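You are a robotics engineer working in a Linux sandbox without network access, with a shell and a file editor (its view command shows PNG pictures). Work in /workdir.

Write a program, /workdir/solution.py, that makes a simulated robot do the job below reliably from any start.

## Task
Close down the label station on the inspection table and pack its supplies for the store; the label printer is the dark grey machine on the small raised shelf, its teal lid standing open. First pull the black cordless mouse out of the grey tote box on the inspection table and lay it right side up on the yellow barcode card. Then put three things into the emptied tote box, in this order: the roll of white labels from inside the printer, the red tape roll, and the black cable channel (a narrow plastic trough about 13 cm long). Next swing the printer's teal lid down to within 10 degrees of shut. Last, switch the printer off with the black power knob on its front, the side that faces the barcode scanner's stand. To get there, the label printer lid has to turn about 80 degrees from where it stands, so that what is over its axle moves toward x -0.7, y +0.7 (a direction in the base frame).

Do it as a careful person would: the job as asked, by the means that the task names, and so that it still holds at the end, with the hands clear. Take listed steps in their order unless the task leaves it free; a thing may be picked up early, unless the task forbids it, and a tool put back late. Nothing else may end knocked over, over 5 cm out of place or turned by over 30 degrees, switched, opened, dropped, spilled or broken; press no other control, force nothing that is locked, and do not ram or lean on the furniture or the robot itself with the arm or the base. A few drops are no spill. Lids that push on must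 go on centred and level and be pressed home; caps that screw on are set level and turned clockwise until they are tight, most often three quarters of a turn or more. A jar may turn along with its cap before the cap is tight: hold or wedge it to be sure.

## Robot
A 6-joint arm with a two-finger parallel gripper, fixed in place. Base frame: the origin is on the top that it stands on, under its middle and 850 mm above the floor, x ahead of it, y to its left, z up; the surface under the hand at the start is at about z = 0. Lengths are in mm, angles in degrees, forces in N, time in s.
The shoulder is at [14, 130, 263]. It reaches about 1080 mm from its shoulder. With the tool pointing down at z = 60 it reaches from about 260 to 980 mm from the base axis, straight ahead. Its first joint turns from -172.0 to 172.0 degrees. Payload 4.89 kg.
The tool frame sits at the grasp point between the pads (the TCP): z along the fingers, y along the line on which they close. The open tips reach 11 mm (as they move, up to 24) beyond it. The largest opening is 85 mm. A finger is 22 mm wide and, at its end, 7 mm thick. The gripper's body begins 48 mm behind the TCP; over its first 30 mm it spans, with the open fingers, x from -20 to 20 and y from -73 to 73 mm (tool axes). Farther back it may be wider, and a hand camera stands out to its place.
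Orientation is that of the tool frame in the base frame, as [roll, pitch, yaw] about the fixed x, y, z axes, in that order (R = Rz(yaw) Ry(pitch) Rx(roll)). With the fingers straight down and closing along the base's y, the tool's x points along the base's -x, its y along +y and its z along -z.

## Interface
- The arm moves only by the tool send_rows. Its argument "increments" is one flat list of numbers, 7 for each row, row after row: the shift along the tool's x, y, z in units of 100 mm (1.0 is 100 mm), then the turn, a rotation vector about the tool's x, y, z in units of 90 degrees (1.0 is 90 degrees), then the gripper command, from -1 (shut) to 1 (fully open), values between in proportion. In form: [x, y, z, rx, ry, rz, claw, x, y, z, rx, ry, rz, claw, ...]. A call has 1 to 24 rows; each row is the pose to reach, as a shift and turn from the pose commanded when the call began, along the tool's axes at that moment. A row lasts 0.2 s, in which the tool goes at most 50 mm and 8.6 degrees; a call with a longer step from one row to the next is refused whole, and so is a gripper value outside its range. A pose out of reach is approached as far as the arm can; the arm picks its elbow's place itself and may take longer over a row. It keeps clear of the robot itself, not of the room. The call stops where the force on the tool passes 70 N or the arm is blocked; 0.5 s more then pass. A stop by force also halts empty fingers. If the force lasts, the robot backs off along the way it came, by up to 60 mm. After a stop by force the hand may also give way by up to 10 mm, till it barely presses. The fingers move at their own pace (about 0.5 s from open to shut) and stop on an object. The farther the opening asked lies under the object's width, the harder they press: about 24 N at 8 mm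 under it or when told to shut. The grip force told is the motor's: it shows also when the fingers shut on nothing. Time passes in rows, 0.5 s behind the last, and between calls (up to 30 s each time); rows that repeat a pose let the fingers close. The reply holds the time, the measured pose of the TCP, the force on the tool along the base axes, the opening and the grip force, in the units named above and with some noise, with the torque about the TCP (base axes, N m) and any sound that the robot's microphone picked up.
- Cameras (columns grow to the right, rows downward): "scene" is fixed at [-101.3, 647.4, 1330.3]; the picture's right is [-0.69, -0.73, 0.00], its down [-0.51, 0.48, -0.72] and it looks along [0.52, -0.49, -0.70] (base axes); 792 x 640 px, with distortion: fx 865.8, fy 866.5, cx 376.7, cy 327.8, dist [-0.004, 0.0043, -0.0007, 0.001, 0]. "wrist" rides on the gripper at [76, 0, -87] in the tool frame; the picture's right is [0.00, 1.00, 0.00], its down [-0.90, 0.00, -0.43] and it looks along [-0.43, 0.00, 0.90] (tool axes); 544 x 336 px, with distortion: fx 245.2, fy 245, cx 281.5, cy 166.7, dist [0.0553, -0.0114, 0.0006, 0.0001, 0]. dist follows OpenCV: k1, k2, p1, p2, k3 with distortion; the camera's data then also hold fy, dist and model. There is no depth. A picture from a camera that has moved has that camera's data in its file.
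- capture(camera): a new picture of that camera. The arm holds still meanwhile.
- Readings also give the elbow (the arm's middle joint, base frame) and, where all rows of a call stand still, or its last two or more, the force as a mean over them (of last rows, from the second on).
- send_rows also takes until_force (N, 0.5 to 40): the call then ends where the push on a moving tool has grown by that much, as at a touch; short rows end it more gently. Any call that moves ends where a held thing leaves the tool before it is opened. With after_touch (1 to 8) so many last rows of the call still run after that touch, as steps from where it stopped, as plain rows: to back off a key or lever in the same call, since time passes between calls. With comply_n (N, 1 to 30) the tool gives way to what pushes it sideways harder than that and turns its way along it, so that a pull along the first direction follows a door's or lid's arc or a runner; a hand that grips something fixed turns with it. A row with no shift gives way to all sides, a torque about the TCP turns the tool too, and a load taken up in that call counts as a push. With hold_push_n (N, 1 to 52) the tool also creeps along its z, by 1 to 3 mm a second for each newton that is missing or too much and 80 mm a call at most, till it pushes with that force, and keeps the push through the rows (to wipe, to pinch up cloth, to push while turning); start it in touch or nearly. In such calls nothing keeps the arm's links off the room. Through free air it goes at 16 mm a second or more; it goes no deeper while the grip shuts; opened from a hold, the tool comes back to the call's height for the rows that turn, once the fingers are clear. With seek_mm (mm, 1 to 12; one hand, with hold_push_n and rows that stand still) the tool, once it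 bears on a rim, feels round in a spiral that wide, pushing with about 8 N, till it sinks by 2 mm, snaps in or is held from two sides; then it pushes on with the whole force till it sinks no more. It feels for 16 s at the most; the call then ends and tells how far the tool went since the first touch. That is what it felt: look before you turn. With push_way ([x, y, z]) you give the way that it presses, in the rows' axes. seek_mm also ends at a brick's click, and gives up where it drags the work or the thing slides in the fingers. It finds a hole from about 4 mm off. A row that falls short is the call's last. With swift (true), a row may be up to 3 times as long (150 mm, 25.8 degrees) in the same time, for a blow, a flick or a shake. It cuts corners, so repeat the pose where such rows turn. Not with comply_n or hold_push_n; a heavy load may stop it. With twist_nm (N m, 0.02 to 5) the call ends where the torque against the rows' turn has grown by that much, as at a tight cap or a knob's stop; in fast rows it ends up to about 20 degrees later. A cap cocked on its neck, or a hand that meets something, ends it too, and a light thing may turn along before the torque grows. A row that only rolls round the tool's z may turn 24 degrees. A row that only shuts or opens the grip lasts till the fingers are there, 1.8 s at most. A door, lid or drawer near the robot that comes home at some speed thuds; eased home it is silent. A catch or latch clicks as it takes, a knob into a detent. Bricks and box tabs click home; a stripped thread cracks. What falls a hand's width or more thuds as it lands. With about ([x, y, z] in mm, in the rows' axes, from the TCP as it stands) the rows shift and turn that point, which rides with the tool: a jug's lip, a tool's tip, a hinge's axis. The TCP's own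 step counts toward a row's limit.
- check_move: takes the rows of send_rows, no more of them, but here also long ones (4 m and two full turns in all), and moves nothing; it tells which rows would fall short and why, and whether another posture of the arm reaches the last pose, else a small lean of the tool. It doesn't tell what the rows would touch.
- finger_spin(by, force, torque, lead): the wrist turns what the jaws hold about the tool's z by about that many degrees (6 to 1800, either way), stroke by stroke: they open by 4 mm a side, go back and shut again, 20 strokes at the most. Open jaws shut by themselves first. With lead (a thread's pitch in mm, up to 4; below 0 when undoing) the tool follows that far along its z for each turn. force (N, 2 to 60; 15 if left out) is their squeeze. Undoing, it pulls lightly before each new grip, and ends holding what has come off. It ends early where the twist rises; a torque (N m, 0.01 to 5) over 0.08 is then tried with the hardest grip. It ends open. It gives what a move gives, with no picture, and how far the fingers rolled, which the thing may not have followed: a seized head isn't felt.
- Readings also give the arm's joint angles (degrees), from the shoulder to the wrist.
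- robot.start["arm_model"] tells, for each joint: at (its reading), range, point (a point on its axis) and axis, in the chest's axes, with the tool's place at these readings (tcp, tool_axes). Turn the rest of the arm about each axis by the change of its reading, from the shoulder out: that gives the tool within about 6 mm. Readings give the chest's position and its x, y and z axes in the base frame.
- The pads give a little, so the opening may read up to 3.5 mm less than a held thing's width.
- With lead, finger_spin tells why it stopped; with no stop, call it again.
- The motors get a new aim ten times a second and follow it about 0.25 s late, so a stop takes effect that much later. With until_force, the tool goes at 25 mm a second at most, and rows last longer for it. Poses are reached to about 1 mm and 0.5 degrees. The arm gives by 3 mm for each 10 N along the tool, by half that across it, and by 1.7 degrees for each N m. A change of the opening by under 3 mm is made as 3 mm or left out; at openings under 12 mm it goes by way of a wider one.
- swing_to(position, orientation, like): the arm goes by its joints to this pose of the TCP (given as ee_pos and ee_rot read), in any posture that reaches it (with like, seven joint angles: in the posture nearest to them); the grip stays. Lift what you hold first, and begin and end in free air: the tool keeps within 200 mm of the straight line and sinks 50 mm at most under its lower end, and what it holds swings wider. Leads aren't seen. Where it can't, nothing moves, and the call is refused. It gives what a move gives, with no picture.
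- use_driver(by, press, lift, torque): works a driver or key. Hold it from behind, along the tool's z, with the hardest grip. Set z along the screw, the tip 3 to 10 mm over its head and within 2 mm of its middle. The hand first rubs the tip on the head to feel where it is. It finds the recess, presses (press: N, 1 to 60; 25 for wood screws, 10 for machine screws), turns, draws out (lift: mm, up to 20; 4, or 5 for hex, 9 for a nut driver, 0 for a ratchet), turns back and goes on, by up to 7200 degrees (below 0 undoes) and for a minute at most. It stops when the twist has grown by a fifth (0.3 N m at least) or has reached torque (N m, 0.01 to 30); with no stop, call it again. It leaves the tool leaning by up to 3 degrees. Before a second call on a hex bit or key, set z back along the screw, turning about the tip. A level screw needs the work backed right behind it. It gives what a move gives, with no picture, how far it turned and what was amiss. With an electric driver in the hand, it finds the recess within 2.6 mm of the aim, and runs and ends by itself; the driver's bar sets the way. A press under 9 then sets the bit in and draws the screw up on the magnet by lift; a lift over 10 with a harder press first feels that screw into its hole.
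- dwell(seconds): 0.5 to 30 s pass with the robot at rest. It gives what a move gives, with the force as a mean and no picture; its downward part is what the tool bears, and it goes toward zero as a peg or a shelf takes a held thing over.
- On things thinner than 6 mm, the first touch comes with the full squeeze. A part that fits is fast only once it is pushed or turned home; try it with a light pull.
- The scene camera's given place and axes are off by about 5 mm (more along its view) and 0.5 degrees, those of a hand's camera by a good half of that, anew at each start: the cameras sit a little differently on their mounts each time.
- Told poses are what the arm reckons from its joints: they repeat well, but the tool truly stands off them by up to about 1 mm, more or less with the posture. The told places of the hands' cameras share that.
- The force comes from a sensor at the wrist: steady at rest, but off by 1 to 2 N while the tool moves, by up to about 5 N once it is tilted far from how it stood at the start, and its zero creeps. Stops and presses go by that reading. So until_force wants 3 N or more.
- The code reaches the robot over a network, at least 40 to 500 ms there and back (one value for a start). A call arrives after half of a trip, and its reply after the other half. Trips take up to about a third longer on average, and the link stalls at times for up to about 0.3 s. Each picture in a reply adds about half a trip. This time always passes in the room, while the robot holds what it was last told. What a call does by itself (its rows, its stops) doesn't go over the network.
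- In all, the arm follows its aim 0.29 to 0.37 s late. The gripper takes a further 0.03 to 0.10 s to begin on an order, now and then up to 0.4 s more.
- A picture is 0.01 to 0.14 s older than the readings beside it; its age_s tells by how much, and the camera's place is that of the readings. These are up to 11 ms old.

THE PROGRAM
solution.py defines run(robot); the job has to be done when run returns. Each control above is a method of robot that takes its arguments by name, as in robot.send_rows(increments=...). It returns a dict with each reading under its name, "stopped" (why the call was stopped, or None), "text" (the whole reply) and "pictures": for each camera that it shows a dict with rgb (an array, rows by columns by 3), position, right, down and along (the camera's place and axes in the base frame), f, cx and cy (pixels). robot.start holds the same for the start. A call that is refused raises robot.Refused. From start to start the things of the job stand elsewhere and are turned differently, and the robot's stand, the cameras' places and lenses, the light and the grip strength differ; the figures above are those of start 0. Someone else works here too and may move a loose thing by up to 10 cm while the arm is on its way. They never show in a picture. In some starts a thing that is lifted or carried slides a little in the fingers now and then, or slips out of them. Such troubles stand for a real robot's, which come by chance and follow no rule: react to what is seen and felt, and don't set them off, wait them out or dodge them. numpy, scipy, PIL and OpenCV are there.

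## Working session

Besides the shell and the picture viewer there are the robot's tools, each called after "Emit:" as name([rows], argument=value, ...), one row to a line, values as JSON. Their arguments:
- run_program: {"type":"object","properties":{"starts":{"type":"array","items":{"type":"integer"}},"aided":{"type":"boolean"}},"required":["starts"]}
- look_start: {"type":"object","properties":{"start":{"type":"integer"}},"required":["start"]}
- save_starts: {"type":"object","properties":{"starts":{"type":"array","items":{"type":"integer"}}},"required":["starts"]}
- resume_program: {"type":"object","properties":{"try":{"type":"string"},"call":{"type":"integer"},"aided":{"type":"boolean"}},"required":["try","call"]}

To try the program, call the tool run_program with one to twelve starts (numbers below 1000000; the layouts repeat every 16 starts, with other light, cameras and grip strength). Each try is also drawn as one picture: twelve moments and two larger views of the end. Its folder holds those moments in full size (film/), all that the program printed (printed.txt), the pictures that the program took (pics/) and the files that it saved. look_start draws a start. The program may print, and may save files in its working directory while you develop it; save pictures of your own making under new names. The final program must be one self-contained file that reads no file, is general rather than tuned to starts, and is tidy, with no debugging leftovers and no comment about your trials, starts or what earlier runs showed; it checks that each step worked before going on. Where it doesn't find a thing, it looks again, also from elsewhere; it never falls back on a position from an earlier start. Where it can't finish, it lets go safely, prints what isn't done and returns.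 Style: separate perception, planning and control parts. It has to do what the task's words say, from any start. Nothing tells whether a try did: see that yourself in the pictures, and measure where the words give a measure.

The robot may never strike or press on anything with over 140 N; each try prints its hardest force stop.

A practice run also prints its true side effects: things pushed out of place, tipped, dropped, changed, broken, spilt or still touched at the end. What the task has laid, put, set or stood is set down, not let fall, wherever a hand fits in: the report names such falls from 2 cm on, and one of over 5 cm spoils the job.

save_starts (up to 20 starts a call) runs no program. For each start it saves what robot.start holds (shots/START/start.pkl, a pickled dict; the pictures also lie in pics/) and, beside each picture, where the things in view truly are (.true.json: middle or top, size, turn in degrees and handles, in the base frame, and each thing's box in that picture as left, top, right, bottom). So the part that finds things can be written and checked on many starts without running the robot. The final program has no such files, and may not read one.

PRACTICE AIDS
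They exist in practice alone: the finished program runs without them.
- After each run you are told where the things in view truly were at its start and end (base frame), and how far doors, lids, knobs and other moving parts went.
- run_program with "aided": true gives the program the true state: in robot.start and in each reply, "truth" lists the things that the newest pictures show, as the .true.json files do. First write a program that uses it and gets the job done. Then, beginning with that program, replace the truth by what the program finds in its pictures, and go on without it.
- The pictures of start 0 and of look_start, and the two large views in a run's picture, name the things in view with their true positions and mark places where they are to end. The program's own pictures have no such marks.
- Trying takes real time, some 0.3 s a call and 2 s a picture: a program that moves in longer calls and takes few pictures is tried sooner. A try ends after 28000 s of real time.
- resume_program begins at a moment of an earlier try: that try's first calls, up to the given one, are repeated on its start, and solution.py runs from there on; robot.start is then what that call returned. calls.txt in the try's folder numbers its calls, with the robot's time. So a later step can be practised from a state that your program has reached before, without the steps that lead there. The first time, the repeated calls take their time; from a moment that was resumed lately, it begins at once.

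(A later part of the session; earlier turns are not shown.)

```bash
cd /workdir; cat parts/a_geom.py parts/c_kin.py
```

```text
import cv2
import numpy as np
from scipy import ndimage, optimize
from scipy.spatial.transform import Rotation

# ======================================================================================
# Geometry (lengths in mm, angles in degrees, poses as 4 x 4 matrices in the base frame)
# ======================================================================================

EX, EY, EZ = np.eye(3)


def unit(v):
    v = np.asarray(v, float)
    return v / np.linalg.norm(v, axis=-1, keepdims=True)


def turn(axis, degrees):
    return Rotation.from_rotvec(unit(axis) * np.radians(degrees)).as_matrix()


def pose(position, rotation=np.eye(3)):
    t = np.eye(4)
    t[:3, :3], t[:3, 3] = rotation, position
    return t


def upright(position, yaw):
    return pose(position, turn(EZ, yaw))


def yaw_of(t):
    return np.degrees(np.arctan2(t[1, 0], t[0, 0]))


def place(t, points):
    return np.asarray(points, float) @ t[:3, :3].T + t[:3, 3]


def inverse(t):
    return pose(-t[:3, :3].T @ t[:3, 3], t[:3, :3].T)


def shifted(t, offset):
    return pose(t[:3, 3] + offset, t[:3, :3])


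def backed(t, distance):
    """The tool pose drawn back along its own fingers."""
    return shifted(t, -distance * t[:3, 2])


def swung(point, axis, degrees):
    """The motion that turns things about a line."""
    r = turn(axis, degrees)
    return pose(point - r @ point, r)


def tool_pose(position, pointing, closing):
    z = unit(pointing)
    y = unit(closing - z * np.dot(closing, z))
    return pose(position, np.column_stack([np.cross(y, z), y, z]))


def separation(a, b):
    """Distance and angle between two poses."""
    cosine = (np.trace(a[:3, :3].T @ b[:3, :3]) - 1) / 2
    return np.linalg.norm(a[:3, 3] - b[:3, 3]), np.degrees(np.arccos(np.clip(cosine, -1, 1)))


def line(a, b, step=20.0, step_turn=5.0):
    """Poses on the straight way from a (left out) to b."""
    distance, angle = separation(a, b)
    n = max(1, int(np.ceil(max(distance / step, angle / step_turn))))
    vector = Rotation.from_matrix(a[:3, :3].T @ b[:3, :3]).as_rotvec()
    return [pose(a[:3, 3] + s * (b[:3, 3] - a[:3, 3]), a[:3, :3] @ Rotation.from_rotvec(s * vector).as_matrix())
            for s in np.arange(1, n + 1) / n]


def polyline(poses, step=20.0, step_turn=5.0):
    return [t for a, b in zip(poses, poses[1:]) for t in line(a, b, step, step_turn)]


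def wrap(angle, period=360.0):
    return (angle + period / 2) % period - period / 2


# ======================================================================================
# Planning: the arm's kinematics and shape, the room, and free paths
# ======================================================================================

class Kinematics:
    """Closed-form model of the six-joint arm, measured from the robot's own description."""

    def __init__(self, start):
        model = start["arm_model"]
        joints = [0, 1, 3, 4, 5, 6]
        chest = np.array(start["chest position"])
        points = np.array(model["point"])[joints] + chest
        self.limits = np.array(model["range"])[joints] + [4, -4]
        self.limits[2, 0] = 14
        self.origin = points[0]
        self.upper_side = np.linalg.norm(points[1] - points[0])
        side = (points[1] - points[0]) / self.upper_side
        self.fore_side, self.wrist_side = (points[[2, 4]] - points[0]) @ side
        flat = points - np.outer((points - points[0]) @ side, side)
        self.upper, self.fore = np.linalg.norm(np.diff(flat[1:4], axis=0), axis=1)
        along, tcp = -np.array(model["axis"][5]), np.array(model["tcp"]) + chest
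        self.offset = (tcp - points[4]) @ along
        self.hand = np.linalg.norm(tcp - points[4] - self.offset * along)

    def links(self, q):
        """For rows of joint angles: side axis, elbow, wrist, wrist axis, tool rotation and TCP."""
        q = np.radians(np.atleast_2d(q)).T[..., None]
        out = np.cos(q[0]) * EX + np.sin(q[0]) * EY
        side = np.cross(EZ, out)
        elbow = self.origin + self.upper * (np.sin(q[1]) * out + np.cos(q[1]) * EZ)
        wrist = elbow + self.fore * (np.sin(q[1] + q[2]) * out + np.cos(q[1] + q[2]) * EZ)
        pitch = q[1] + q[2] - q[3]
        axis = np.cos(pitch) * out - np.sin(pitch) * EZ
        z = -np.sin(q[4]) * (np.sin(pitch) * out + np.cos(pitch) * EZ) + np.cos(q[4]) * side
        x = -np.cos(q[5]) * axis - np.sin(q[5]) * np.cross(z, axis)
        tcp = wrist + self.wrist_side * side + self.offset * axis + self.hand * z
        return side, elbow, wrist, axis, np.stack([x, np.cross(z, x), z], axis=-1), tcp

    def forward(self, q):
        *_, rotations, tcps = self.links(q)
        return [pose(p, r) for p, r in zip(tcps, rotations)]

    def solve(self, poses):
        """Joint angles for poses; a row of NaN where one is out of reach or the wrist is near its dead point."""
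        t = np.asarray(poses).reshape(-1, 4, 4)
        x, z = t[:, :3, 0], t[:, :3, 2]
        centre = t[:, :3, 3] - self.hand * z - self.origin
        with np.errstate(invalid="ignore", divide="ignore"):
            q1 = np.arctan2(centre[:, 1], centre[:, 0]) - np.arcsin(self.wrist_side / np.hypot(*centre[:, :2].T))
            out = np.outer(np.cos(q1), EX) + np.outer(np.sin(q1), EY)
            q5 = np.arccos(np.sum(z * np.cross(EZ, out), axis=1))
            pitch = np.arctan2(-np.sum(z * out, axis=1), -z[:, 2])
            axis = np.cos(pitch)[:, None] * out - np.outer(np.sin(pitch), EZ)
            q6 = np.arctan2(-np.sum(x * np.cross(z, axis), axis=1), -np.sum(x * axis, axis=1))
            wrist = centre - self.offset * axis
            r, h = np.sum(wrist * out, axis=1), wrist[:, 2]
            q3 = np.arccos((r * r + h * h - self.upper ** 2 - self.fore ** 2) / (2 * self.upper * self.fore))
            q2 = np.arctan2(r, h) - np.arctan2(self.fore * np.sin(q3), self.upper + self.fore * np.cos(q3))
        q = np.degrees(np.column_stack([q1, q2, q3, q2 + q3 - pitch, q5, q6]))
        q[~self.allowed(q)] = np.nan
        return q

    def allowed(self, q):
        return np.all((q >= self.limits[:, 0]) & (q <= self.limits[:, 1]), axis=1) & (np.abs(q[:, 4] - 90) < 72)

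    def arm_balls(self, q):
        """Centres (postures x balls x 3) and radii of balls that cover the arm's links."""
        side, elbow, wrist, axis, rotation, tcp = self.links(q)
        balls = [(self.origin + s * (elbow - self.origin) + self.upper_side * side, 52)
                 for s in np.linspace(0.15, 0.9, 7)]
        balls += [(elbow + s * side, 68) for s in (10, 70, 130, 160)]
        balls += [(elbow + s * (wrist - elbow) + self.fore_side * side, 46) for s in np.linspace(0.15, 0.9, 8)]
        balls += [(wrist + s * side, 44) for s in (-20, 5, 30, 60, 90)]
        balls += [(wrist + self.wrist_side * side + s * axis, 45) for s in (-22, 5, 35, 65)]
        balls += [(tcp - s * rotation[:, :, 2], 43) for s in (268, 245, 220, 195, 172)]
        return np.stack([b[0] for b in balls], axis=1), np.array([b[1] for b in balls], float)


def tip_reach(gap):
    """How far the finger tips stand beyond the TCP at an opening."""
    return 11 + 13 * np.sqrt(max(0.0, 1 - gap / 85))


def hand_balls(gap, fingers=True):
    """Balls (x, y, z, radius in the tool frame) that cover the gripper and its camera."""
    balls = [(0, 0, -150, 41), (0, 0, -128, 41), (0, 0, -108, 40), (0, 0, -78, 27), (55, 0, -113, 11), (83, 0, -97, 21)]
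    balls += [(-46, y, z, 13) for y in (-10, 10) for z in (-112, -97, -83)]
    half, tip = gap / 2, tip_reach(gap)
    for s in (-1, 1):
        balls += [(0, s * (half + 18), tip - 46, 15), (0, s * (0.7 * half + 31), tip - 66, 16),
                  (0, s * (0.35 * half + 46), -76, 17), (0, s * (0.5 * half + 8), -56, 21)]
        if fingers:
            balls += [(x, s * (half + 3.5), tip - 4, 4.5) for x in (-7, 0, 7)]
            balls += [(x, s * (half + 7), tip - back, 7.5) for x in (-4, 4) for back in (13, 23, 33)]
    return np.array(balls, float)


def block(frame, low, high, rounding=0.0):
    """An obstacle: the pose of a box's middle, its half sizes and the radius of its edges."""
    low, high = np.array(low, float), np.array(high, float)
    return frame @ pose((low + high) / 2), (high - low) / 2 - rounding, rounding


class Planner:
    """Finds postures and paths that keep the arm, the hand and its load clear of a list of blocks."""

    TRAVEL_CLEARANCE = 22.0
    ROBOT_MAST = block(np.eye(4), (-150, -215, 0), (-25, -105, 960))
    ROBOT_STAND = block(np.eye(4), (-160, -212, 0), (155, 137, 105))
    ROBOT_TRUNK = block(np.eye(4), (-15, -75, 0), (135, 75, 335))
    TABLE = block(np.eye(4), (-2000, -2000, -200), (2000, 2000, 0))

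    def __init__(self, kinematics):
        self.kin = kinematics
        self.random = np.random.default_rng(0)
        self.blocks, self.hand = [], hand_balls(85)

    def clearance(self, q, blocks=None, hand=None):
        """For rows of joint angles: the least distance to anything (negative inside, -1000 for no posture)."""
        q = np.atleast_2d(q)
        hand = self.hand if hand is None else hand
        valid = self.kin.allowed(q)
        result = np.full(len(q), -1000.0)
        if not valid.any():
            return result
        *_, rotation, tcp = self.kin.links(q[valid])
        arm, arm_radii = self.kin.arm_balls(q[valid])
        centres = np.concatenate([arm, tcp[:, None] + hand[:, :3] @ rotation.transpose(0, 2, 1)], axis=1)
        radii = np.r_[arm_radii, hand[:, 3]]
        least = np.full(len(centres), 1000.0)
        room = [(b, 0) for b in (self.blocks if blocks is None else blocks)]
        for (frame, half, rounding), first in room + [(self.ROBOT_MAST, 0), (self.ROBOT_STAND, 7), (self.ROBOT_TRUNK, 17)]:
            d = np.abs((centres[:, first:] - frame[:3, 3]) @ frame[:3, :3]) - half
            distance = np.linalg.norm(np.maximum(d, 0), axis=2) + np.minimum(d.max(axis=2), 0) - rounding
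            least = np.minimum(least, (distance - radii[first:]).min(axis=1))
        for links, first in ((slice(0, 7), 19), (slice(11, 19), 36)):
            apart = np.linalg.norm(centres[:, links, None] - centres[:, None, first:], axis=3)
            least = np.minimum(least, (apart - radii[links, None] - radii[first:]).min(axis=(1, 2)) + 10)
        result[valid] = least
        return result

    def pose_clearance(self, poses, blocks=None, hand=None):
        """The least clearance along consecutive poses; -1000 where the arm can't follow them."""
        q = self.kin.solve(poses)
        if np.isnan(q).any() or (len(q) > 1 and np.abs(np.diff(q, axis=0)).max() > 45):
            return -1000.0
        return self.clearance(q, blocks, hand).min()

    @staticmethod
    def between(a, b, step=1.5):
        n = int(np.abs((b - a) * [1, 1, 0.8, 0.5, 0.5, 0.3]).max() / step) + 2
        return np.linspace(a, b, n)

    def route(self, start, goal):
        """Joint angles along a free way from start to goal, or None."""
        ends = np.array([start, goal])
        slack = np.minimum(self.clearance(ends) - 1, self.TRAVEL_CLEARANCE)
        if slack[1] < -5:
            return None

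        def free(a, b):
            q = self.between(a, b)
            away = np.abs((q[:, None] - ends) * [1, 1, 0.8, 0.5, 0.5, 0.3]).max(axis=2)
            needed = np.minimum(slack + 1.5 * np.maximum(away - 3, 0), self.TRAVEL_CLEARANCE).min(axis=1)
            return np.all(self.clearance(q) >= needed)

        corners = self._corners(start, goal, free)
        if corners is None:
            return None
        return np.concatenate([self.between(a, b, 0.5)[1:] for a, b in zip(corners, corners[1:])])

    def _corners(self, start, goal, free):
        if free(start, goal):
            return [start, goal]
        a, b = self.kin.forward([start, goal])
        for back, rise in ((0, 60), (60, 30), (0, 130), (120, 60), (0, 220)):
            qa, qb = self.kin.solve([shifted(backed(t, back), rise * EZ) for t in (a, b)])
            for way in ([start, qa, goal], [start, qb, goal], [start, qa, qb, goal]):
                if not np.isnan(way).any() and all(free(p, q) for p, q in zip(way, way[1:])):
                    return way
        way = self._search(start, goal, free)
        if way is not None:
            for _ in range(3):
                way = self._shortened([q for p, r in zip(way, way[1:]) for q in (p, (p + r) / 2)] + [goal], free)
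        return way

    def _search(self, start, goal, free):
        """Two random trees grow toward each other in joint space."""
        trees = [([start], [-1]), ([goal], [-1])]
        spread = np.array([30, 35, 35, 45, 35, 45])
        low = np.maximum(np.minimum(start, goal) - spread, self.kin.limits[:, 0])
        high = np.minimum(np.maximum(start, goal) + spread, self.kin.limits[:, 1])

        def extend(tree, target, stride):
            nearest = int(np.argmin(np.linalg.norm(np.array(tree[0]) - target, axis=1)))
            step = target - tree[0][nearest]
            new = tree[0][nearest] + step * min(1, stride / max(np.linalg.norm(step), 1e-6))
            if not free(tree[0][nearest], new):
                return False
            tree[0].append(new)
            tree[1].append(nearest)
            return True

        def branch(tree):
            nodes, k = [], len(tree[0]) - 1
            while k >= 0:
                nodes.append(tree[0][k])
                k = tree[1][k]
            return nodes

        for k in range(2500):
            this, other = trees[k % 2], trees[1 - k % 2]
            if extend(this, self.random.uniform(low, high), self.random.uniform(8, 35)):
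                if extend(other, this[0][-1], np.inf):
                    return branch(trees[0])[::-1] + branch(trees[1])[1:]
        return None

    @staticmethod
    def _shortened(way, free):
        short, k = [way[0]], 0
        while k < len(way) - 1:
            k = next((j for j in range(len(way) - 1, k + 1, -1) if free(way[k], way[j])), k + 1)
            short.append(way[k])
        return short
```

```bash
cd /workdir; cat parts/exlib2.py parts/ex1.py parts/ex2.py parts/ex3.py; cat tools/dev.py tools/fake.py tools/mont.py
```

```text
CAMP=np.array([76,0,-87.]);CAMA=25.5
def look(c,t,up):
    a=unit(np.subtract(t,c));u=unit(np.asarray(up,float)-a*np.dot(up,a));s,k=np.sin(np.radians(CAMA)),np.cos(np.radians(CAMA))
    z=k*a+s*u;x=k*u-s*a;R=np.c_[x,np.cross(z,x),z];return pose(np.asarray(c)-R@CAMP,R)
def meas(r): return pose(r['ee_pos'],Rotation.from_euler('xyz',r['ee_rot'],degrees=True).as_matrix())
def room0(S):
    return [Planner.TABLE,block(S,(-215,40,470),(-120,600,815)),block(S,(-165,155,0),(-90,220,1200)),block(S,(-200,-1500,870),(-60,220,1200)),
      block(S,(-205,-185,110),(100,195,160)),block(S,(-175,-150,150),(90,150,365)),block(S,(-30,-150,360),(95,150,600)),block(S,(-415,-395,0),(-100,-175,100)),block(S,(-540,-30,0),(-370,150,285))]
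class XArm:
    def __init__(s,robot):
        s.r=robot;s.last=robot.start;s.cmd=meas(s.last);s.g=s.last['finger_gap'];s.kin=Kinematics(robot.start);s.pl=Planner(s.kin)
    def rows(s,Ts,g=None,**kw):
        if g is not None: s.g=g
        for i in range(0,len(Ts),24):
            ch=Ts[i:i+24];inc=[]
            for T in ch:
                D=inverse(s.cmd)@T
                inc+=list(D[:3,3]/100)+list(Rotation.from_matrix(D[:3,:3]).as_rotvec()/(np.pi/2))+[float(np.clip(s.g/42.5-1,-1,1))]
            s.last=s.r.send_rows(increments=[float(v) for v in inc],**kw)
            M=meas(s.last);e=M[:3,3]-ch[-1][:3,3];ea=separation(M,ch[-1])[1]
            q=np.delete(s.last['joint angles'],2)
            print(' t',s.last['t'],'err',e.round(1),round(ea,1),'F',s.last['contact_force'],'M',s.last['moment'],'gap',s.last['finger_gap'],s.last['grasp_force'],'q',q.round(),'fk',np.round(separation(s.kin.forward(q)[0],M),1),s.last['stopped'],list(s.last.get('pictures',{})))
            if s.last['stopped']:
                print(s.last['text']); s.cmd=M;return False
            s.cmd=ch[-1]
        return True
    def go(s,*goals,g=None,mm=40,deg=7,**kw):
        Ts=polyline([s.cmd,*goals],mm,deg)
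        return s.rows(Ts+[Ts[-1]],g,**kw)
    def travel(s,goal,g=None):
        qs=s.kin.solve([s.cmd,goal]);print('goal q',qs[1].round(),'clear',s.pl.clearance(qs).round())
        if np.isnan(qs).any(): return False
        way=s.pl.route(*qs)
        if way is None: print('NO ROUTE');return False
        P=s.kin.forward(way);Ts=[];A=s.cmd
        for a,b in zip(P,P[1:]):
            d,an=separation(A,b)
            if d>42 or an>7.5: Ts.append(a);A=a
        return s.rows(Ts+[goal,goal],g)
    def grip(s,g): return s.rows([s.cmd]*3,g)
def station_truth(tr):
    T={t['name']:t for t in tr};a=T['label printer power switch']['axis'];yaw=round(np.degrees(np.arctan2(a[1],a[0]))/45)*45
    R=turn([0,0,1],yaw);o=np.array(T['label printer power switch']['pivot'])-R@[-150,-70,240];o[2]=0;return pose(o,R)
def lidframe(S,ang):
    # x: along the lid from the hinge, z: outward
    a=np.radians(ang);x=np.array([-np.cos(a),0,np.sin(a)]);z=np.array([np.sin(a),0,np.cos(a)])
    return S@pose((78,0,395),np.c_[x,np.cross(z,x),z])
def lidblocks(S,ang,handle=True):
    L=lidframe(S,ang)
    b=[block(L,(-6,-141,-5),(154,141,3)),block(L,(147,-141,-107),(154,141,3)),block(L,(-3,-141,-107),(154,-133,3)),block(L,(-3,133,-107),(154,141,3))]
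    return b+[block(L,(150,-54,-29),(199,54,-14))]*handle
def room1(S):
    return [Planner.TABLE,block(S,(-205,47,502),(-181,600,818)),block(S,(-185,120,540),(-145,460,770)),block(S,(-153,162,0),(-107,208,1300)),block(S,(-153,-1500,897),(-107,208,1300)),
      block(S,(-227,-177,179),(84,167,201)),block(S,(-145,-160,155),(65,167,180)),block(S,(-151,-138,200),(79,138,291)),block(S,(-151,-138,280),(-79,138,381),12),
      block(S,(-165,-106,299),(-150,-74,331)),block(S,(-30,-30,0),(195,150,130)),
      block(S@upright((-452,50,0),-125),(-70,-42,105),(64,42,278)),block(S,(-485,10,0),(-375,120,20))]
def toteblocks(T):
    return [block(T,(-150,-100,0),(150,-86,99)),block(T,(-150,86,0),(150,100,99)),block(T,(-150,-100,0),(-136,100,99)),block(T,(136,-100,0),(150,100,99))]
def run(robot):
    S=station_truth(robot.start['truth']);a=XArm(robot);a.pl.blocks=room0(S)
    def see(c,t,scene=False):
        d=unit(np.subtract(t,c));best=None
        u0=unit(np.cross(d,[0.01,1,0]));u1=np.cross(d,u0)
        for k in range(0,360,15):
            T=S@look(c,t,np.cos(np.radians(k))*u0+np.sin(np.radians(k))*u1);q=a.kin.solve(T)
            sc=min(a.pl.clearance(q)[0],40)-abs(np.nan_to_num(q[0,5]))/20
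            if best is None or sc>best[0]: best=(sc,T)
        print('see',c,t,round(best[0]))
        if best[0]>5 and a.travel(best[1]):
            if 'wrist' not in a.last.get('pictures',{}): robot.capture(camera='wrist')
            if scene and 'scene' not in a.last.get('pictures',{}): robot.capture(camera='scene')
    see((-350,-330,600),(-200,-300,0))
    print(a.last['text']);print(a.last.keys())
    see((-260,-285,300),(-260,-285,0),scene=True)
    see((-100,-400,450),(50,-300,0))
    see((-150,-330,520),(0,0,330),scene=True)
    see((-140,-150,520),(0,0,330))
    see((-190,-60,500),(0,0,330),scene=True)
    see((-350,-100,420),(-150,-30,270),scene=True)
    see((-330,-70,330),(-160,-70,240),scene=True)
    see((-330,-160,270),(-160,-70,240),scene=True)
    see((-300,-300,350),(-150,-70,260))
    see((-100,-450,500),(0,0,330))
    see((0,-300,450),(0,0,330),scene=True)
    see((30,-280,370),(0,0,330))
    see((0,-450,300),(0,0,200),scene=True)
    see((-300,-450,600),(-150,100,700))
    see((-100,-450,550),(-150,100,700))
def TP(u,v,z,th,lean,roll=0):
    return tool_pose((u,v,z),[np.sin(np.radians(th)),0,-np.cos(np.radians(th))],-EY)@pose((0,0,0),turn(EX,lean)@turn(EZ,roll))
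def run(robot):
    S=station_truth(robot.start['truth']);a=XArm(robot);T=S@pose((-260,-285,0))
    base=room1(S)+toteblocks(T);a.pl.blocks=base+lidblocks(S,85)
    def cap(*cams):
        for c in cams:
            r=robot.capture(camera=c)
        print('TRUTH',[(t['name'][-8:],place(inverse(S),t['centre']).round().tolist(),t.get('now',t.get('tilt'))) for t in r.get('truth',[]) if t['name'][:5]=='label'])
    w=[S@TP(*x) for x in[(-14,0,353,26,5),(-28,0,378,47,2),(-58,0,409,62,4),(-85,-20,470,52,40),(-200,-90,480,60,40)]]
    print('path clear',a.pl.clearance(a.kin.solve(polyline(w))).round())
    a.travel(w[4],g=82);cap('wrist');a.go(w[3],w[2],mm=20,deg=5);cap('wrist');a.go(w[1],mm=8,deg=3,until_force=8);cap('wrist','scene');a.go(w[0],mm=5,deg=3,until_force=8);cap('wrist','scene')
    a.grip(0);cap('wrist');a.go(w[1],mm=5,deg=3,until_force=15);cap('wrist','scene');a.go(w[2],w[3],w[4],mm=15,deg=4);cap('wrist','scene')
    G=T@tool_pose((60,0,70),-EZ,-EY)
    a.travel(shifted(G,130*EZ));cap('wrist');a.go(shifted(G,20*EZ));a.go(shifted(G,-15*EZ),mm=3,until_force=6);a.grip(85);cap('wrist');a.go(shifted(G,200*EZ));cap('wrist')
    def lidpose(al,th,lean=25,depth=0):
        bar=place(inverse(S)@lidframe(S,al),[191.5,0,-21.4]);z=np.array([np.sin(np.radians(th)),0,-np.cos(np.radians(th))])
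        t=tool_pose(bar,z,-np.cross(z,EY))
        return S@backed(t@pose((0,0,0),turn(EY,-lean)),10-depth)
    print(lidpose(85,32)[:3,:3].round(2).tolist())
    a.pl.hand=hand_balls(40)
    for al,th in((85,32),(60,42),(40,52),(25,60),(12,65)):
        print(al,a.kin.solve(lidpose(al,th)).round(),a.pl.clearance(a.kin.solve(lidpose(al,th)),base+lidblocks(S,al,False)).round())
    a.travel(backed(lidpose(85,32),60),g=40);cap('wrist');a.go(lidpose(85,32),mm=6,until_force=8);a.grip(20);cap('wrist','scene')
    for a0,a1,t0,t1 in((85,60,32,42),(60,40,42,52),(40,25,52,60)):
        a.rows([lidpose(x,y) for x,y in zip(np.linspace(a0,a1,12),np.linspace(t0,t1,12))],until_force=25);a.grip(36);robot.dwell(seconds=1.5);cap('wrist','scene');a.grip(20)
    a.grip(30);a.go(backed(a.cmd,60));cap('wrist','scene')
    a.pl.blocks=base+lidblocks(S,25);a.pl.hand=hand_balls(0)
    def push(al):
        return S@backed(tool_pose(place(inverse(S)@lidframe(S,al),[125,70,0]),[.3,.15,-1],EY),24)
    a.travel(shifted(push(25),25*EZ),g=0);a.rows([push(x) for x in np.linspace(27,-3,22)],until_force=15);cap('wrist','scene');a.go(shifted(a.cmd,50*EZ));cap('wrist','scene')
    a.pl.blocks=base+lidblocks(S,0);a.pl.hand=hand_balls(30)
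    def knob(k,tau=38,out=0):
        b=np.array([0,-np.sin(np.radians(k)),np.cos(np.radians(k))]);c,s=np.cos(np.radians(tau)),np.sin(np.radians(tau));z=c*EX-s*b
        corner=np.array([-163.,-70,240])+2*b
        return S@backed(tool_pose(corner-23.5*z-11*(s*EX+c*b),z,np.cross(b,EX)),out)
    a.travel(knob(45,out=60),g=28);cap('wrist');a.go(knob(45),mm=5,until_force=6);cap('wrist');a.grip(0);cap('wrist','scene')
    for k0 in(45,22.5,0,-22.5):
        a.rows([knob(k) for k in np.linspace(k0,k0-22.5,7)]+[knob(k0-22.5)]*2);cap('wrist')
    cap('scene');a.grip(25);a.go(backed(a.cmd,60));cap('wrist','scene')
def run(robot):
    S=station_truth(robot.start['truth']);a=XArm(robot);T=S@pose((-260,-285,0))
    a.pl.blocks=room1(S)+toteblocks(T)+lidblocks(S,85);known={t['name']:t for t in robot.start['truth']}
    def see(c,t):
        d=unit(np.subtract(t,c));best=None
        u0=unit(np.cross(d,[0.01,1,0]));u1=np.cross(d,u0)
        for k in range(0,360,15):
            T=S@look(c,t,np.cos(np.radians(k))*u0+np.sin(np.radians(k))*u1);q=a.kin.solve(T)
            sc=min(a.pl.clearance(q)[0],40)-abs(np.nan_to_num(q[0,5]))/20
            if best is None or sc>best[0]: best=(sc,T)
        print('see',c,t,round(best[0]))
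        if best[0]>8 and a.travel(best[1]):
            r=robot.capture(camera='wrist');known.update({t['name']:t for t in r['truth']})
    see((-400,-250,470),(-150,-10,280));see((-350,-90,420),(-150,-10,280));see((-260,-330,380),(-260,-285,0));see((-100,-450,470),(-80,-450,0));see((-50,-430,520),(30,-140,450));see((100,-330,450),(170,-200,0))
    for n in('cable channel','tape roll','route card'):
        if n in known:
            p=place(inverse(S),known[n]['centre']);print(n,p.round(),known[n]['yaw']-yaw_of(S))
            see(p+[0,-60,240],p);see(p+[20,-110,150],p)
    see((-230,-560,170),(-250,-480,0))
import json,pickle,numpy as np,cv2
from PIL import Image, ImageDraw
def load_start(s): return pickle.load(open(f'/workdir/shots/{s}/start.pkl','rb'))
def truth(s):
    T={}
    for c in('scene','wrist'):
        for t in json.load(open(f'/workdir/shots/{s}/pics/000_{c}.true.json'))['things']: T[t['name']]=t
    return T
def station(s):
    T=truth(s%16); a=np.array(T['label printer power switch']['axis']); yaw=np.radians(round(np.degrees(np.arctan2(a[1],a[0]))/45)*45)
    R=np.array([[np.cos(yaw),-np.sin(yaw),0],[np.sin(yaw),np.cos(yaw),0],[0,0,1]])
    es=[np.array(T['label roll']['centre'])-R@[0,0,324],np.array(T['label printer lid']['pivot'])-R@[78,0,395],np.array(T['label printer power switch']['pivot'])-R@[-150,-70,240],np.array(T['order 4107 tote box']['top'])-R@[-260,-285,4]]
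    o=np.mean(es,0); o[2]=0
    return R,o
def loadpic(path):
    d=json.load(open(path[:-4]+'.json')); d={k:(np.array(v) if isinstance(v,list) else v) for k,v in d.items()}
    d['rgb']=np.array(Image.open(path).convert('RGB')); return d
def proj(p,X):
    X=np.atleast_2d(X)-p['position']; z=X@p['along']; x=X@p['right']/z; y=X@p['down']/z
    k1,k2,p1,p2,k3=p['dist']; r2=x*x+y*y; g=1+k1*r2+k2*r2**2+k3*r2**3
    return np.c_[p['f']*(x*g+2*p1*x*y+p2*(r2+2*x*x))+p['cx'],p['fy']*(y*g+p1*(r2+2*y*y)+2*p2*x*y)+p['cy']]
def ray(p,uv):
    K=np.array([[p['f'],0,p['cx']],[0,p['fy'],p['cy']],[0,0,1]])
    n=cv2.undistortPoints(np.array(uv,float).reshape(-1,1,2),K,np.array(p['dist'],float)).reshape(-1,2)
    d=n[:,:1]*p['right']+n[:,1:]*p['down']+p['along']; return d/np.linalg.norm(d,axis=1,keepdims=True)
def to_station(p,R,o):
    q=dict(p); q['position']=R.T@(p['position']-o)
    for k in('right','down','along'): q[k]=R.T@p[k]
    return q
def tri(obs):
    A=np.zeros((3,3));b=np.zeros(3)
    for p,uv in obs:
        d=ray(p,uv)[0];M=np.eye(3)-np.outer(d,d);A+=M;b+=M@p['position']
    X=np.linalg.solve(A,b); return X,[np.round(proj(p,X)[0]-uv,1).tolist() for p,uv in obs]
def onplane(p,uv,ax,val):
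    d=ray(p,uv); t=(val-p['position'][ax])/d[:,ax]; return p['position']+d*t[:,None]
def scene(s):
    return to_station(load_start(s)['pictures']['scene'],*station(s))
def box_edges(lo,hi):
    c=np.array([[x,y,z] for x in(lo[0],hi[0]) for y in(lo[1],hi[1]) for z in(lo[2],hi[2])],float)
    return [(c[i],c[j]) for i in range(8) for j in range(i) if bin(i^j).count('1')==1]
def overlay(p,edges,scale=2,crop=None,gamma=1.0,col=(255,0,255)):
    rgb=(255*(p['rgb']/255.)**gamma).astype(np.uint8)
    im=cv2.resize(rgb,None,fx=scale,fy=scale,interpolation=cv2.INTER_CUBIC)
    for a,b in edges:
        X=np.linspace(a,b,20); rel=X-p['position']; z=rel@p['along']
        ok=(z>5)&(np.linalg.norm(rel,axis=1)<z*1.9)
        uv=(proj(p,X)+.5)*scale-.5
        for i in range(19):
            if ok[i] and ok[i+1]: cv2.line(im,tuple((uv[i]*16).astype(int).tolist()),tuple((uv[i+1]*16).astype(int).tolist()),col,1,cv2.LINE_AA,4)
    if crop: im=im[crop[1]*scale:crop[3]*scale,crop[0]*scale:crop[2]*scale]
    return im
def save(ims,path,cols=2):
    h=max(i.shape[0] for i in ims);w=max(i.shape[1] for i in ims);r=(len(ims)+cols-1)//cols
    M=np.zeros((h*r,w*cols,3),np.uint8)
    for k,i in enumerate(ims): M[k//cols*h:k//cols*h+i.shape[0],k%cols*w:k%cols*w+i.shape[1]]=i
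    Image.fromarray(M).save(path)
def virt(p,target,f=700,size=(700,560),up=(0,0,1)):
    a=np.subtract(target,p['position']);a/=np.linalg.norm(a);r=np.cross(a,up);r/=np.linalg.norm(r);d=np.cross(a,r)
    q=dict(position=p['position'],along=a,right=r,down=d,f=f,fy=f,cx=size[0]/2,cy=size[1]/2,dist=np.zeros(5))
    x,y=np.meshgrid(np.arange(size[0]),np.arange(size[1]))
    D=((x-q['cx'])/f)[...,None]*r+((y-q['cy'])/f)[...,None]*d+a
    uv=proj(p,D.reshape(-1,3)*100+p['position']).reshape(size[1],size[0],2).astype(np.float32)
    q['rgb']=cv2.remap(p['rgb'],uv[...,0],uv[...,1],cv2.INTER_CUBIC);return q
def ortho(p,ax,val,lo,hi,sc=3,gamma=.5,grid=20):
    """picture projected on the plane X[ax]=val; lo/hi: (horizontal, vertical) ranges"""
    o=[i for i in range(3) if i!=ax]
    h=np.arange(lo[0],hi[0],1/sc);v=np.arange(hi[1],lo[1],-1/sc);H,V=np.meshgrid(h,v);X=np.zeros(H.shape+(3,));X[...,ax]=val;X[...,o[0]]=H;X[...,o[1]]=V
    uv=proj(p,X.reshape(-1,3)).reshape(H.shape+(2,)).astype(np.float32)
    im=cv2.remap((255*(p['rgb']/255.)**gamma).astype(np.uint8),uv[...,0],uv[...,1],cv2.INTER_CUBIC)
    ov=im.copy()
    for g in range(int(np.ceil(lo[0]/grid))*grid,hi[0],grid):
        x=int((g-lo[0])*sc);cv2.line(ov,(x,0),(x,im.shape[0]),(255,255,0),1);cv2.putText(im,str(g),(x+1,10),0,.35,(255,0,255),1)
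    for g in range(int(np.ceil(lo[1]/grid))*grid,hi[1],grid):
        y=int((hi[1]-g)*sc);cv2.line(ov,(0,y),(im.shape[1],y),(255,255,0),1);cv2.putText(im,str(g),(0,y-1),0,.35,(255,0,255),1)
    return cv2.addWeighted(im,.8,ov,.2,0)
def rp(run,n,s,cam='wrist'):
    return to_station(loadpic(f'/workdir/runs/{run}/pics/{n:03d}_{cam}.png'),*station(s))
import sys,pickle,numpy as np
sys.path.insert(0,'/workdir/tools')
from kin import *
class Fake:
    class Refused(Exception): pass
    def __init__(s,n):
        s.start=pickle.load(open(f'/workdir/shots/{n}/start.pkl','rb'));s.k=Kin(s.start);s.q=s.k.at.copy();s.T=s.k.T0.copy()
        import dev; s.start['truth']=list(dev.truth(n).values())
    def send_rows(s,increments,**kw):
        T0=s.T
        for r in np.reshape(increments,(-1,7)):
            D=np.eye(4);D[:3,3]=r[:3]*100;D[:3,:3]=Rot.from_rotvec(r[3:6]*np.pi/2).as_matrix();s.T=T0@D;q=s.k.ik(s.T,s.q)
            if q is None: print('UNREACH',s.T[:3,3].round())
            else:
                if (q<s.k.lim[:,0]).any() or (q>s.k.lim[:,1]).any(): print('LIMIT',np.degrees(q).round())
                s.q=q
        d=dict(s.start);d.update(ee_pos=s.T[:3,3],ee_rot=Rot.from_matrix(s.T[:3,:3]).as_euler('xyz',degrees=True));d['joint angles']=np.insert(np.degrees(s.q).round(1),2,0);d['text']='';return d
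    def dwell(s,seconds): return s.start
    def capture(s,camera): return s.start
if __name__=='__main__':
    g={};exec(open('/workdir/solution.py').read(),g);g['run'](Fake(int(sys.argv[1])))
import sys
from PIL import Image, ImageDraw
def mont(files,out,cols,scale=1.0):
    ims=[Image.open(f).convert('RGB') for f in files]
    w=max(i.width for i in ims);h=max(i.height for i in ims)
    w=int(w*scale);h=int(h*scale)
    rows=(len(ims)+cols-1)//cols
    M=Image.new('RGB',(w*cols,h*rows))
    for k,(i,f) in enumerate(zip(ims,files)):
        i=i.resize((int(i.width*scale),int(i.height*scale)),Image.LANCZOS)
        ImageDraw.Draw(i).text((3,3),f[-40:],fill=(255,0,255))
        M.paste(i,((k%cols)*w,(k//cols)*h))
    M.save(out)
if __name__=='__main__':
    mont(sys.argv[4:],sys.argv[1],int(sys.argv[2]),float(sys.argv[3]))
```

```bash
cd /workdir; ls runs/005_start16/pics runs/005_start27/pics | head -80; python tools/mont.py view/a.png 3 1.0 $(ls runs/005_start16/pics/*wrist.png | tail -n +2 | head -12)
```

```text
runs/005_start16/pics:
000_scene.json
000_scene.png
000_wrist.json
000_wrist.png
002_wrist.json
002_wrist.png
005_wrist.json
005_wrist.png
007_wrist.json
007_wrist.png
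010_wrist.json
010_wrist.png
012_wrist.json
012_wrist.png
015_wrist.json
015_wrist.png
017_wrist.json
017_wrist.png
020_wrist.json
020_wrist.png
022_wrist.json
022_wrist.png
026_wrist.json
026_wrist.png
029_wrist.json
029_wrist.png
031_wrist.json
031_wrist.png
034_wrist.json
034_wrist.png

runs/005_start27/pics:
000_scene.json
000_scene.png
000_wrist.json
000_wrist.png
002_wrist.json
002_wrist.png
005_wrist.json
005_wrist.png
007_wrist.json
007_wrist.png
010_wrist.json
010_wrist.png
012_wrist.json
012_wrist.png
015_wrist.json
015_wrist.png
017_wrist.json
017_wrist.png
020_wrist.json
020_wrist.png
022_wrist.json
022_wrist.png
025_wrist.json
025_wrist.png
028_wrist.json
028_wrist.png
030_wrist.json
030_wrist.png
034_wrist.json
034_wrist.png
```

View /workdir/view/a.png

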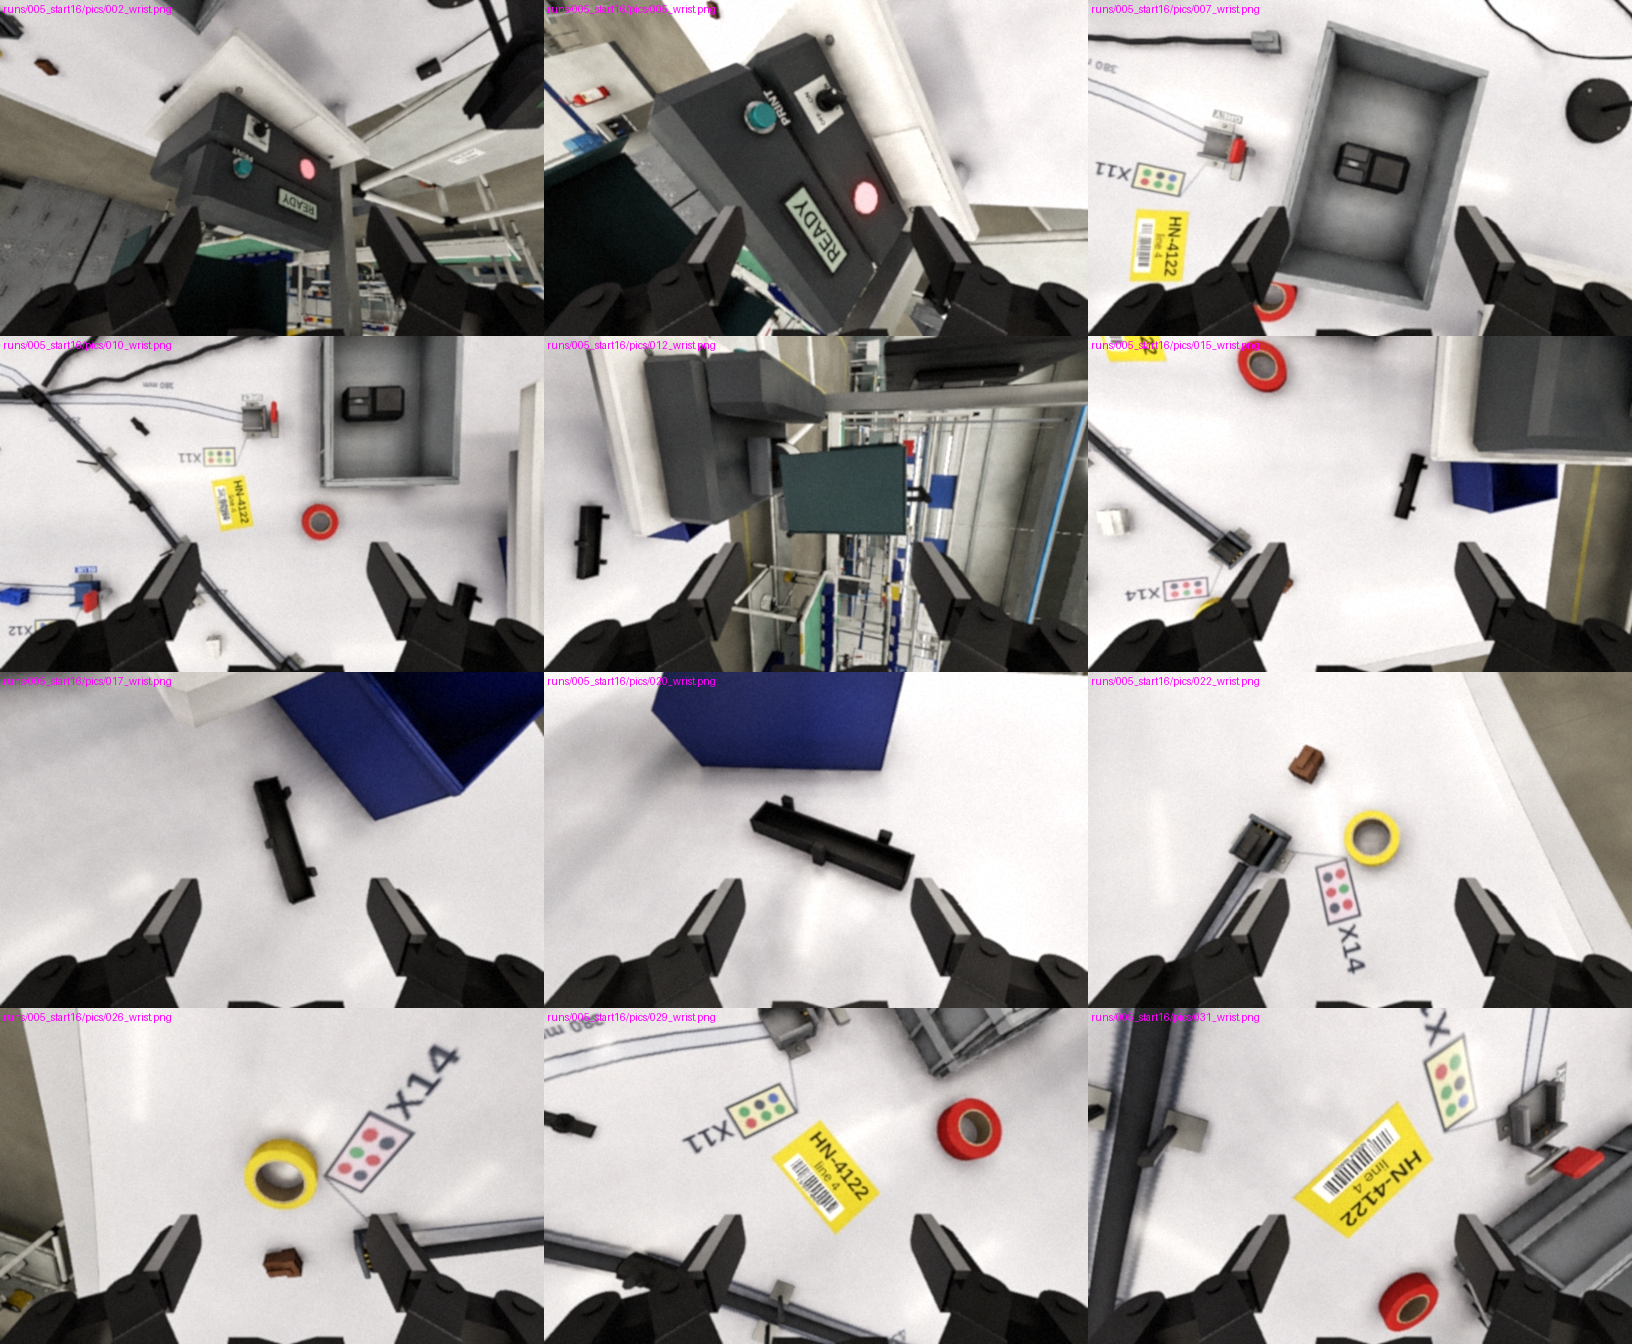

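View /workdir/start0/pics/000_scene.png

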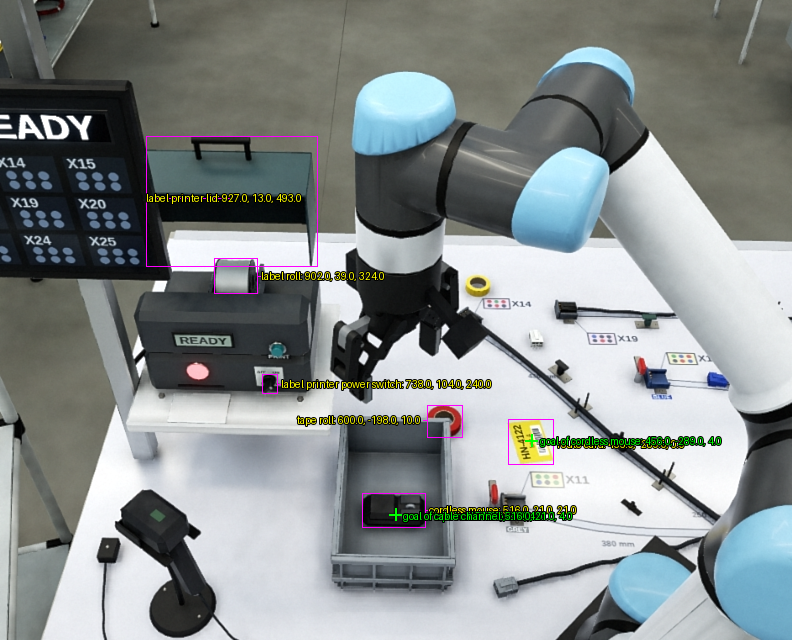

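```bash
cd /workdir; f=""; for s in 27 29 22; do f="$f $(ls runs/005_start$s/pics/*wrist.png | tail -n +2 | sed -n '1p;2p;3p;4p;5p;7p;12p;13p')"; done; python tools/mont.py view/a.png 4 0.8 $f
```

```text
(no output)
```

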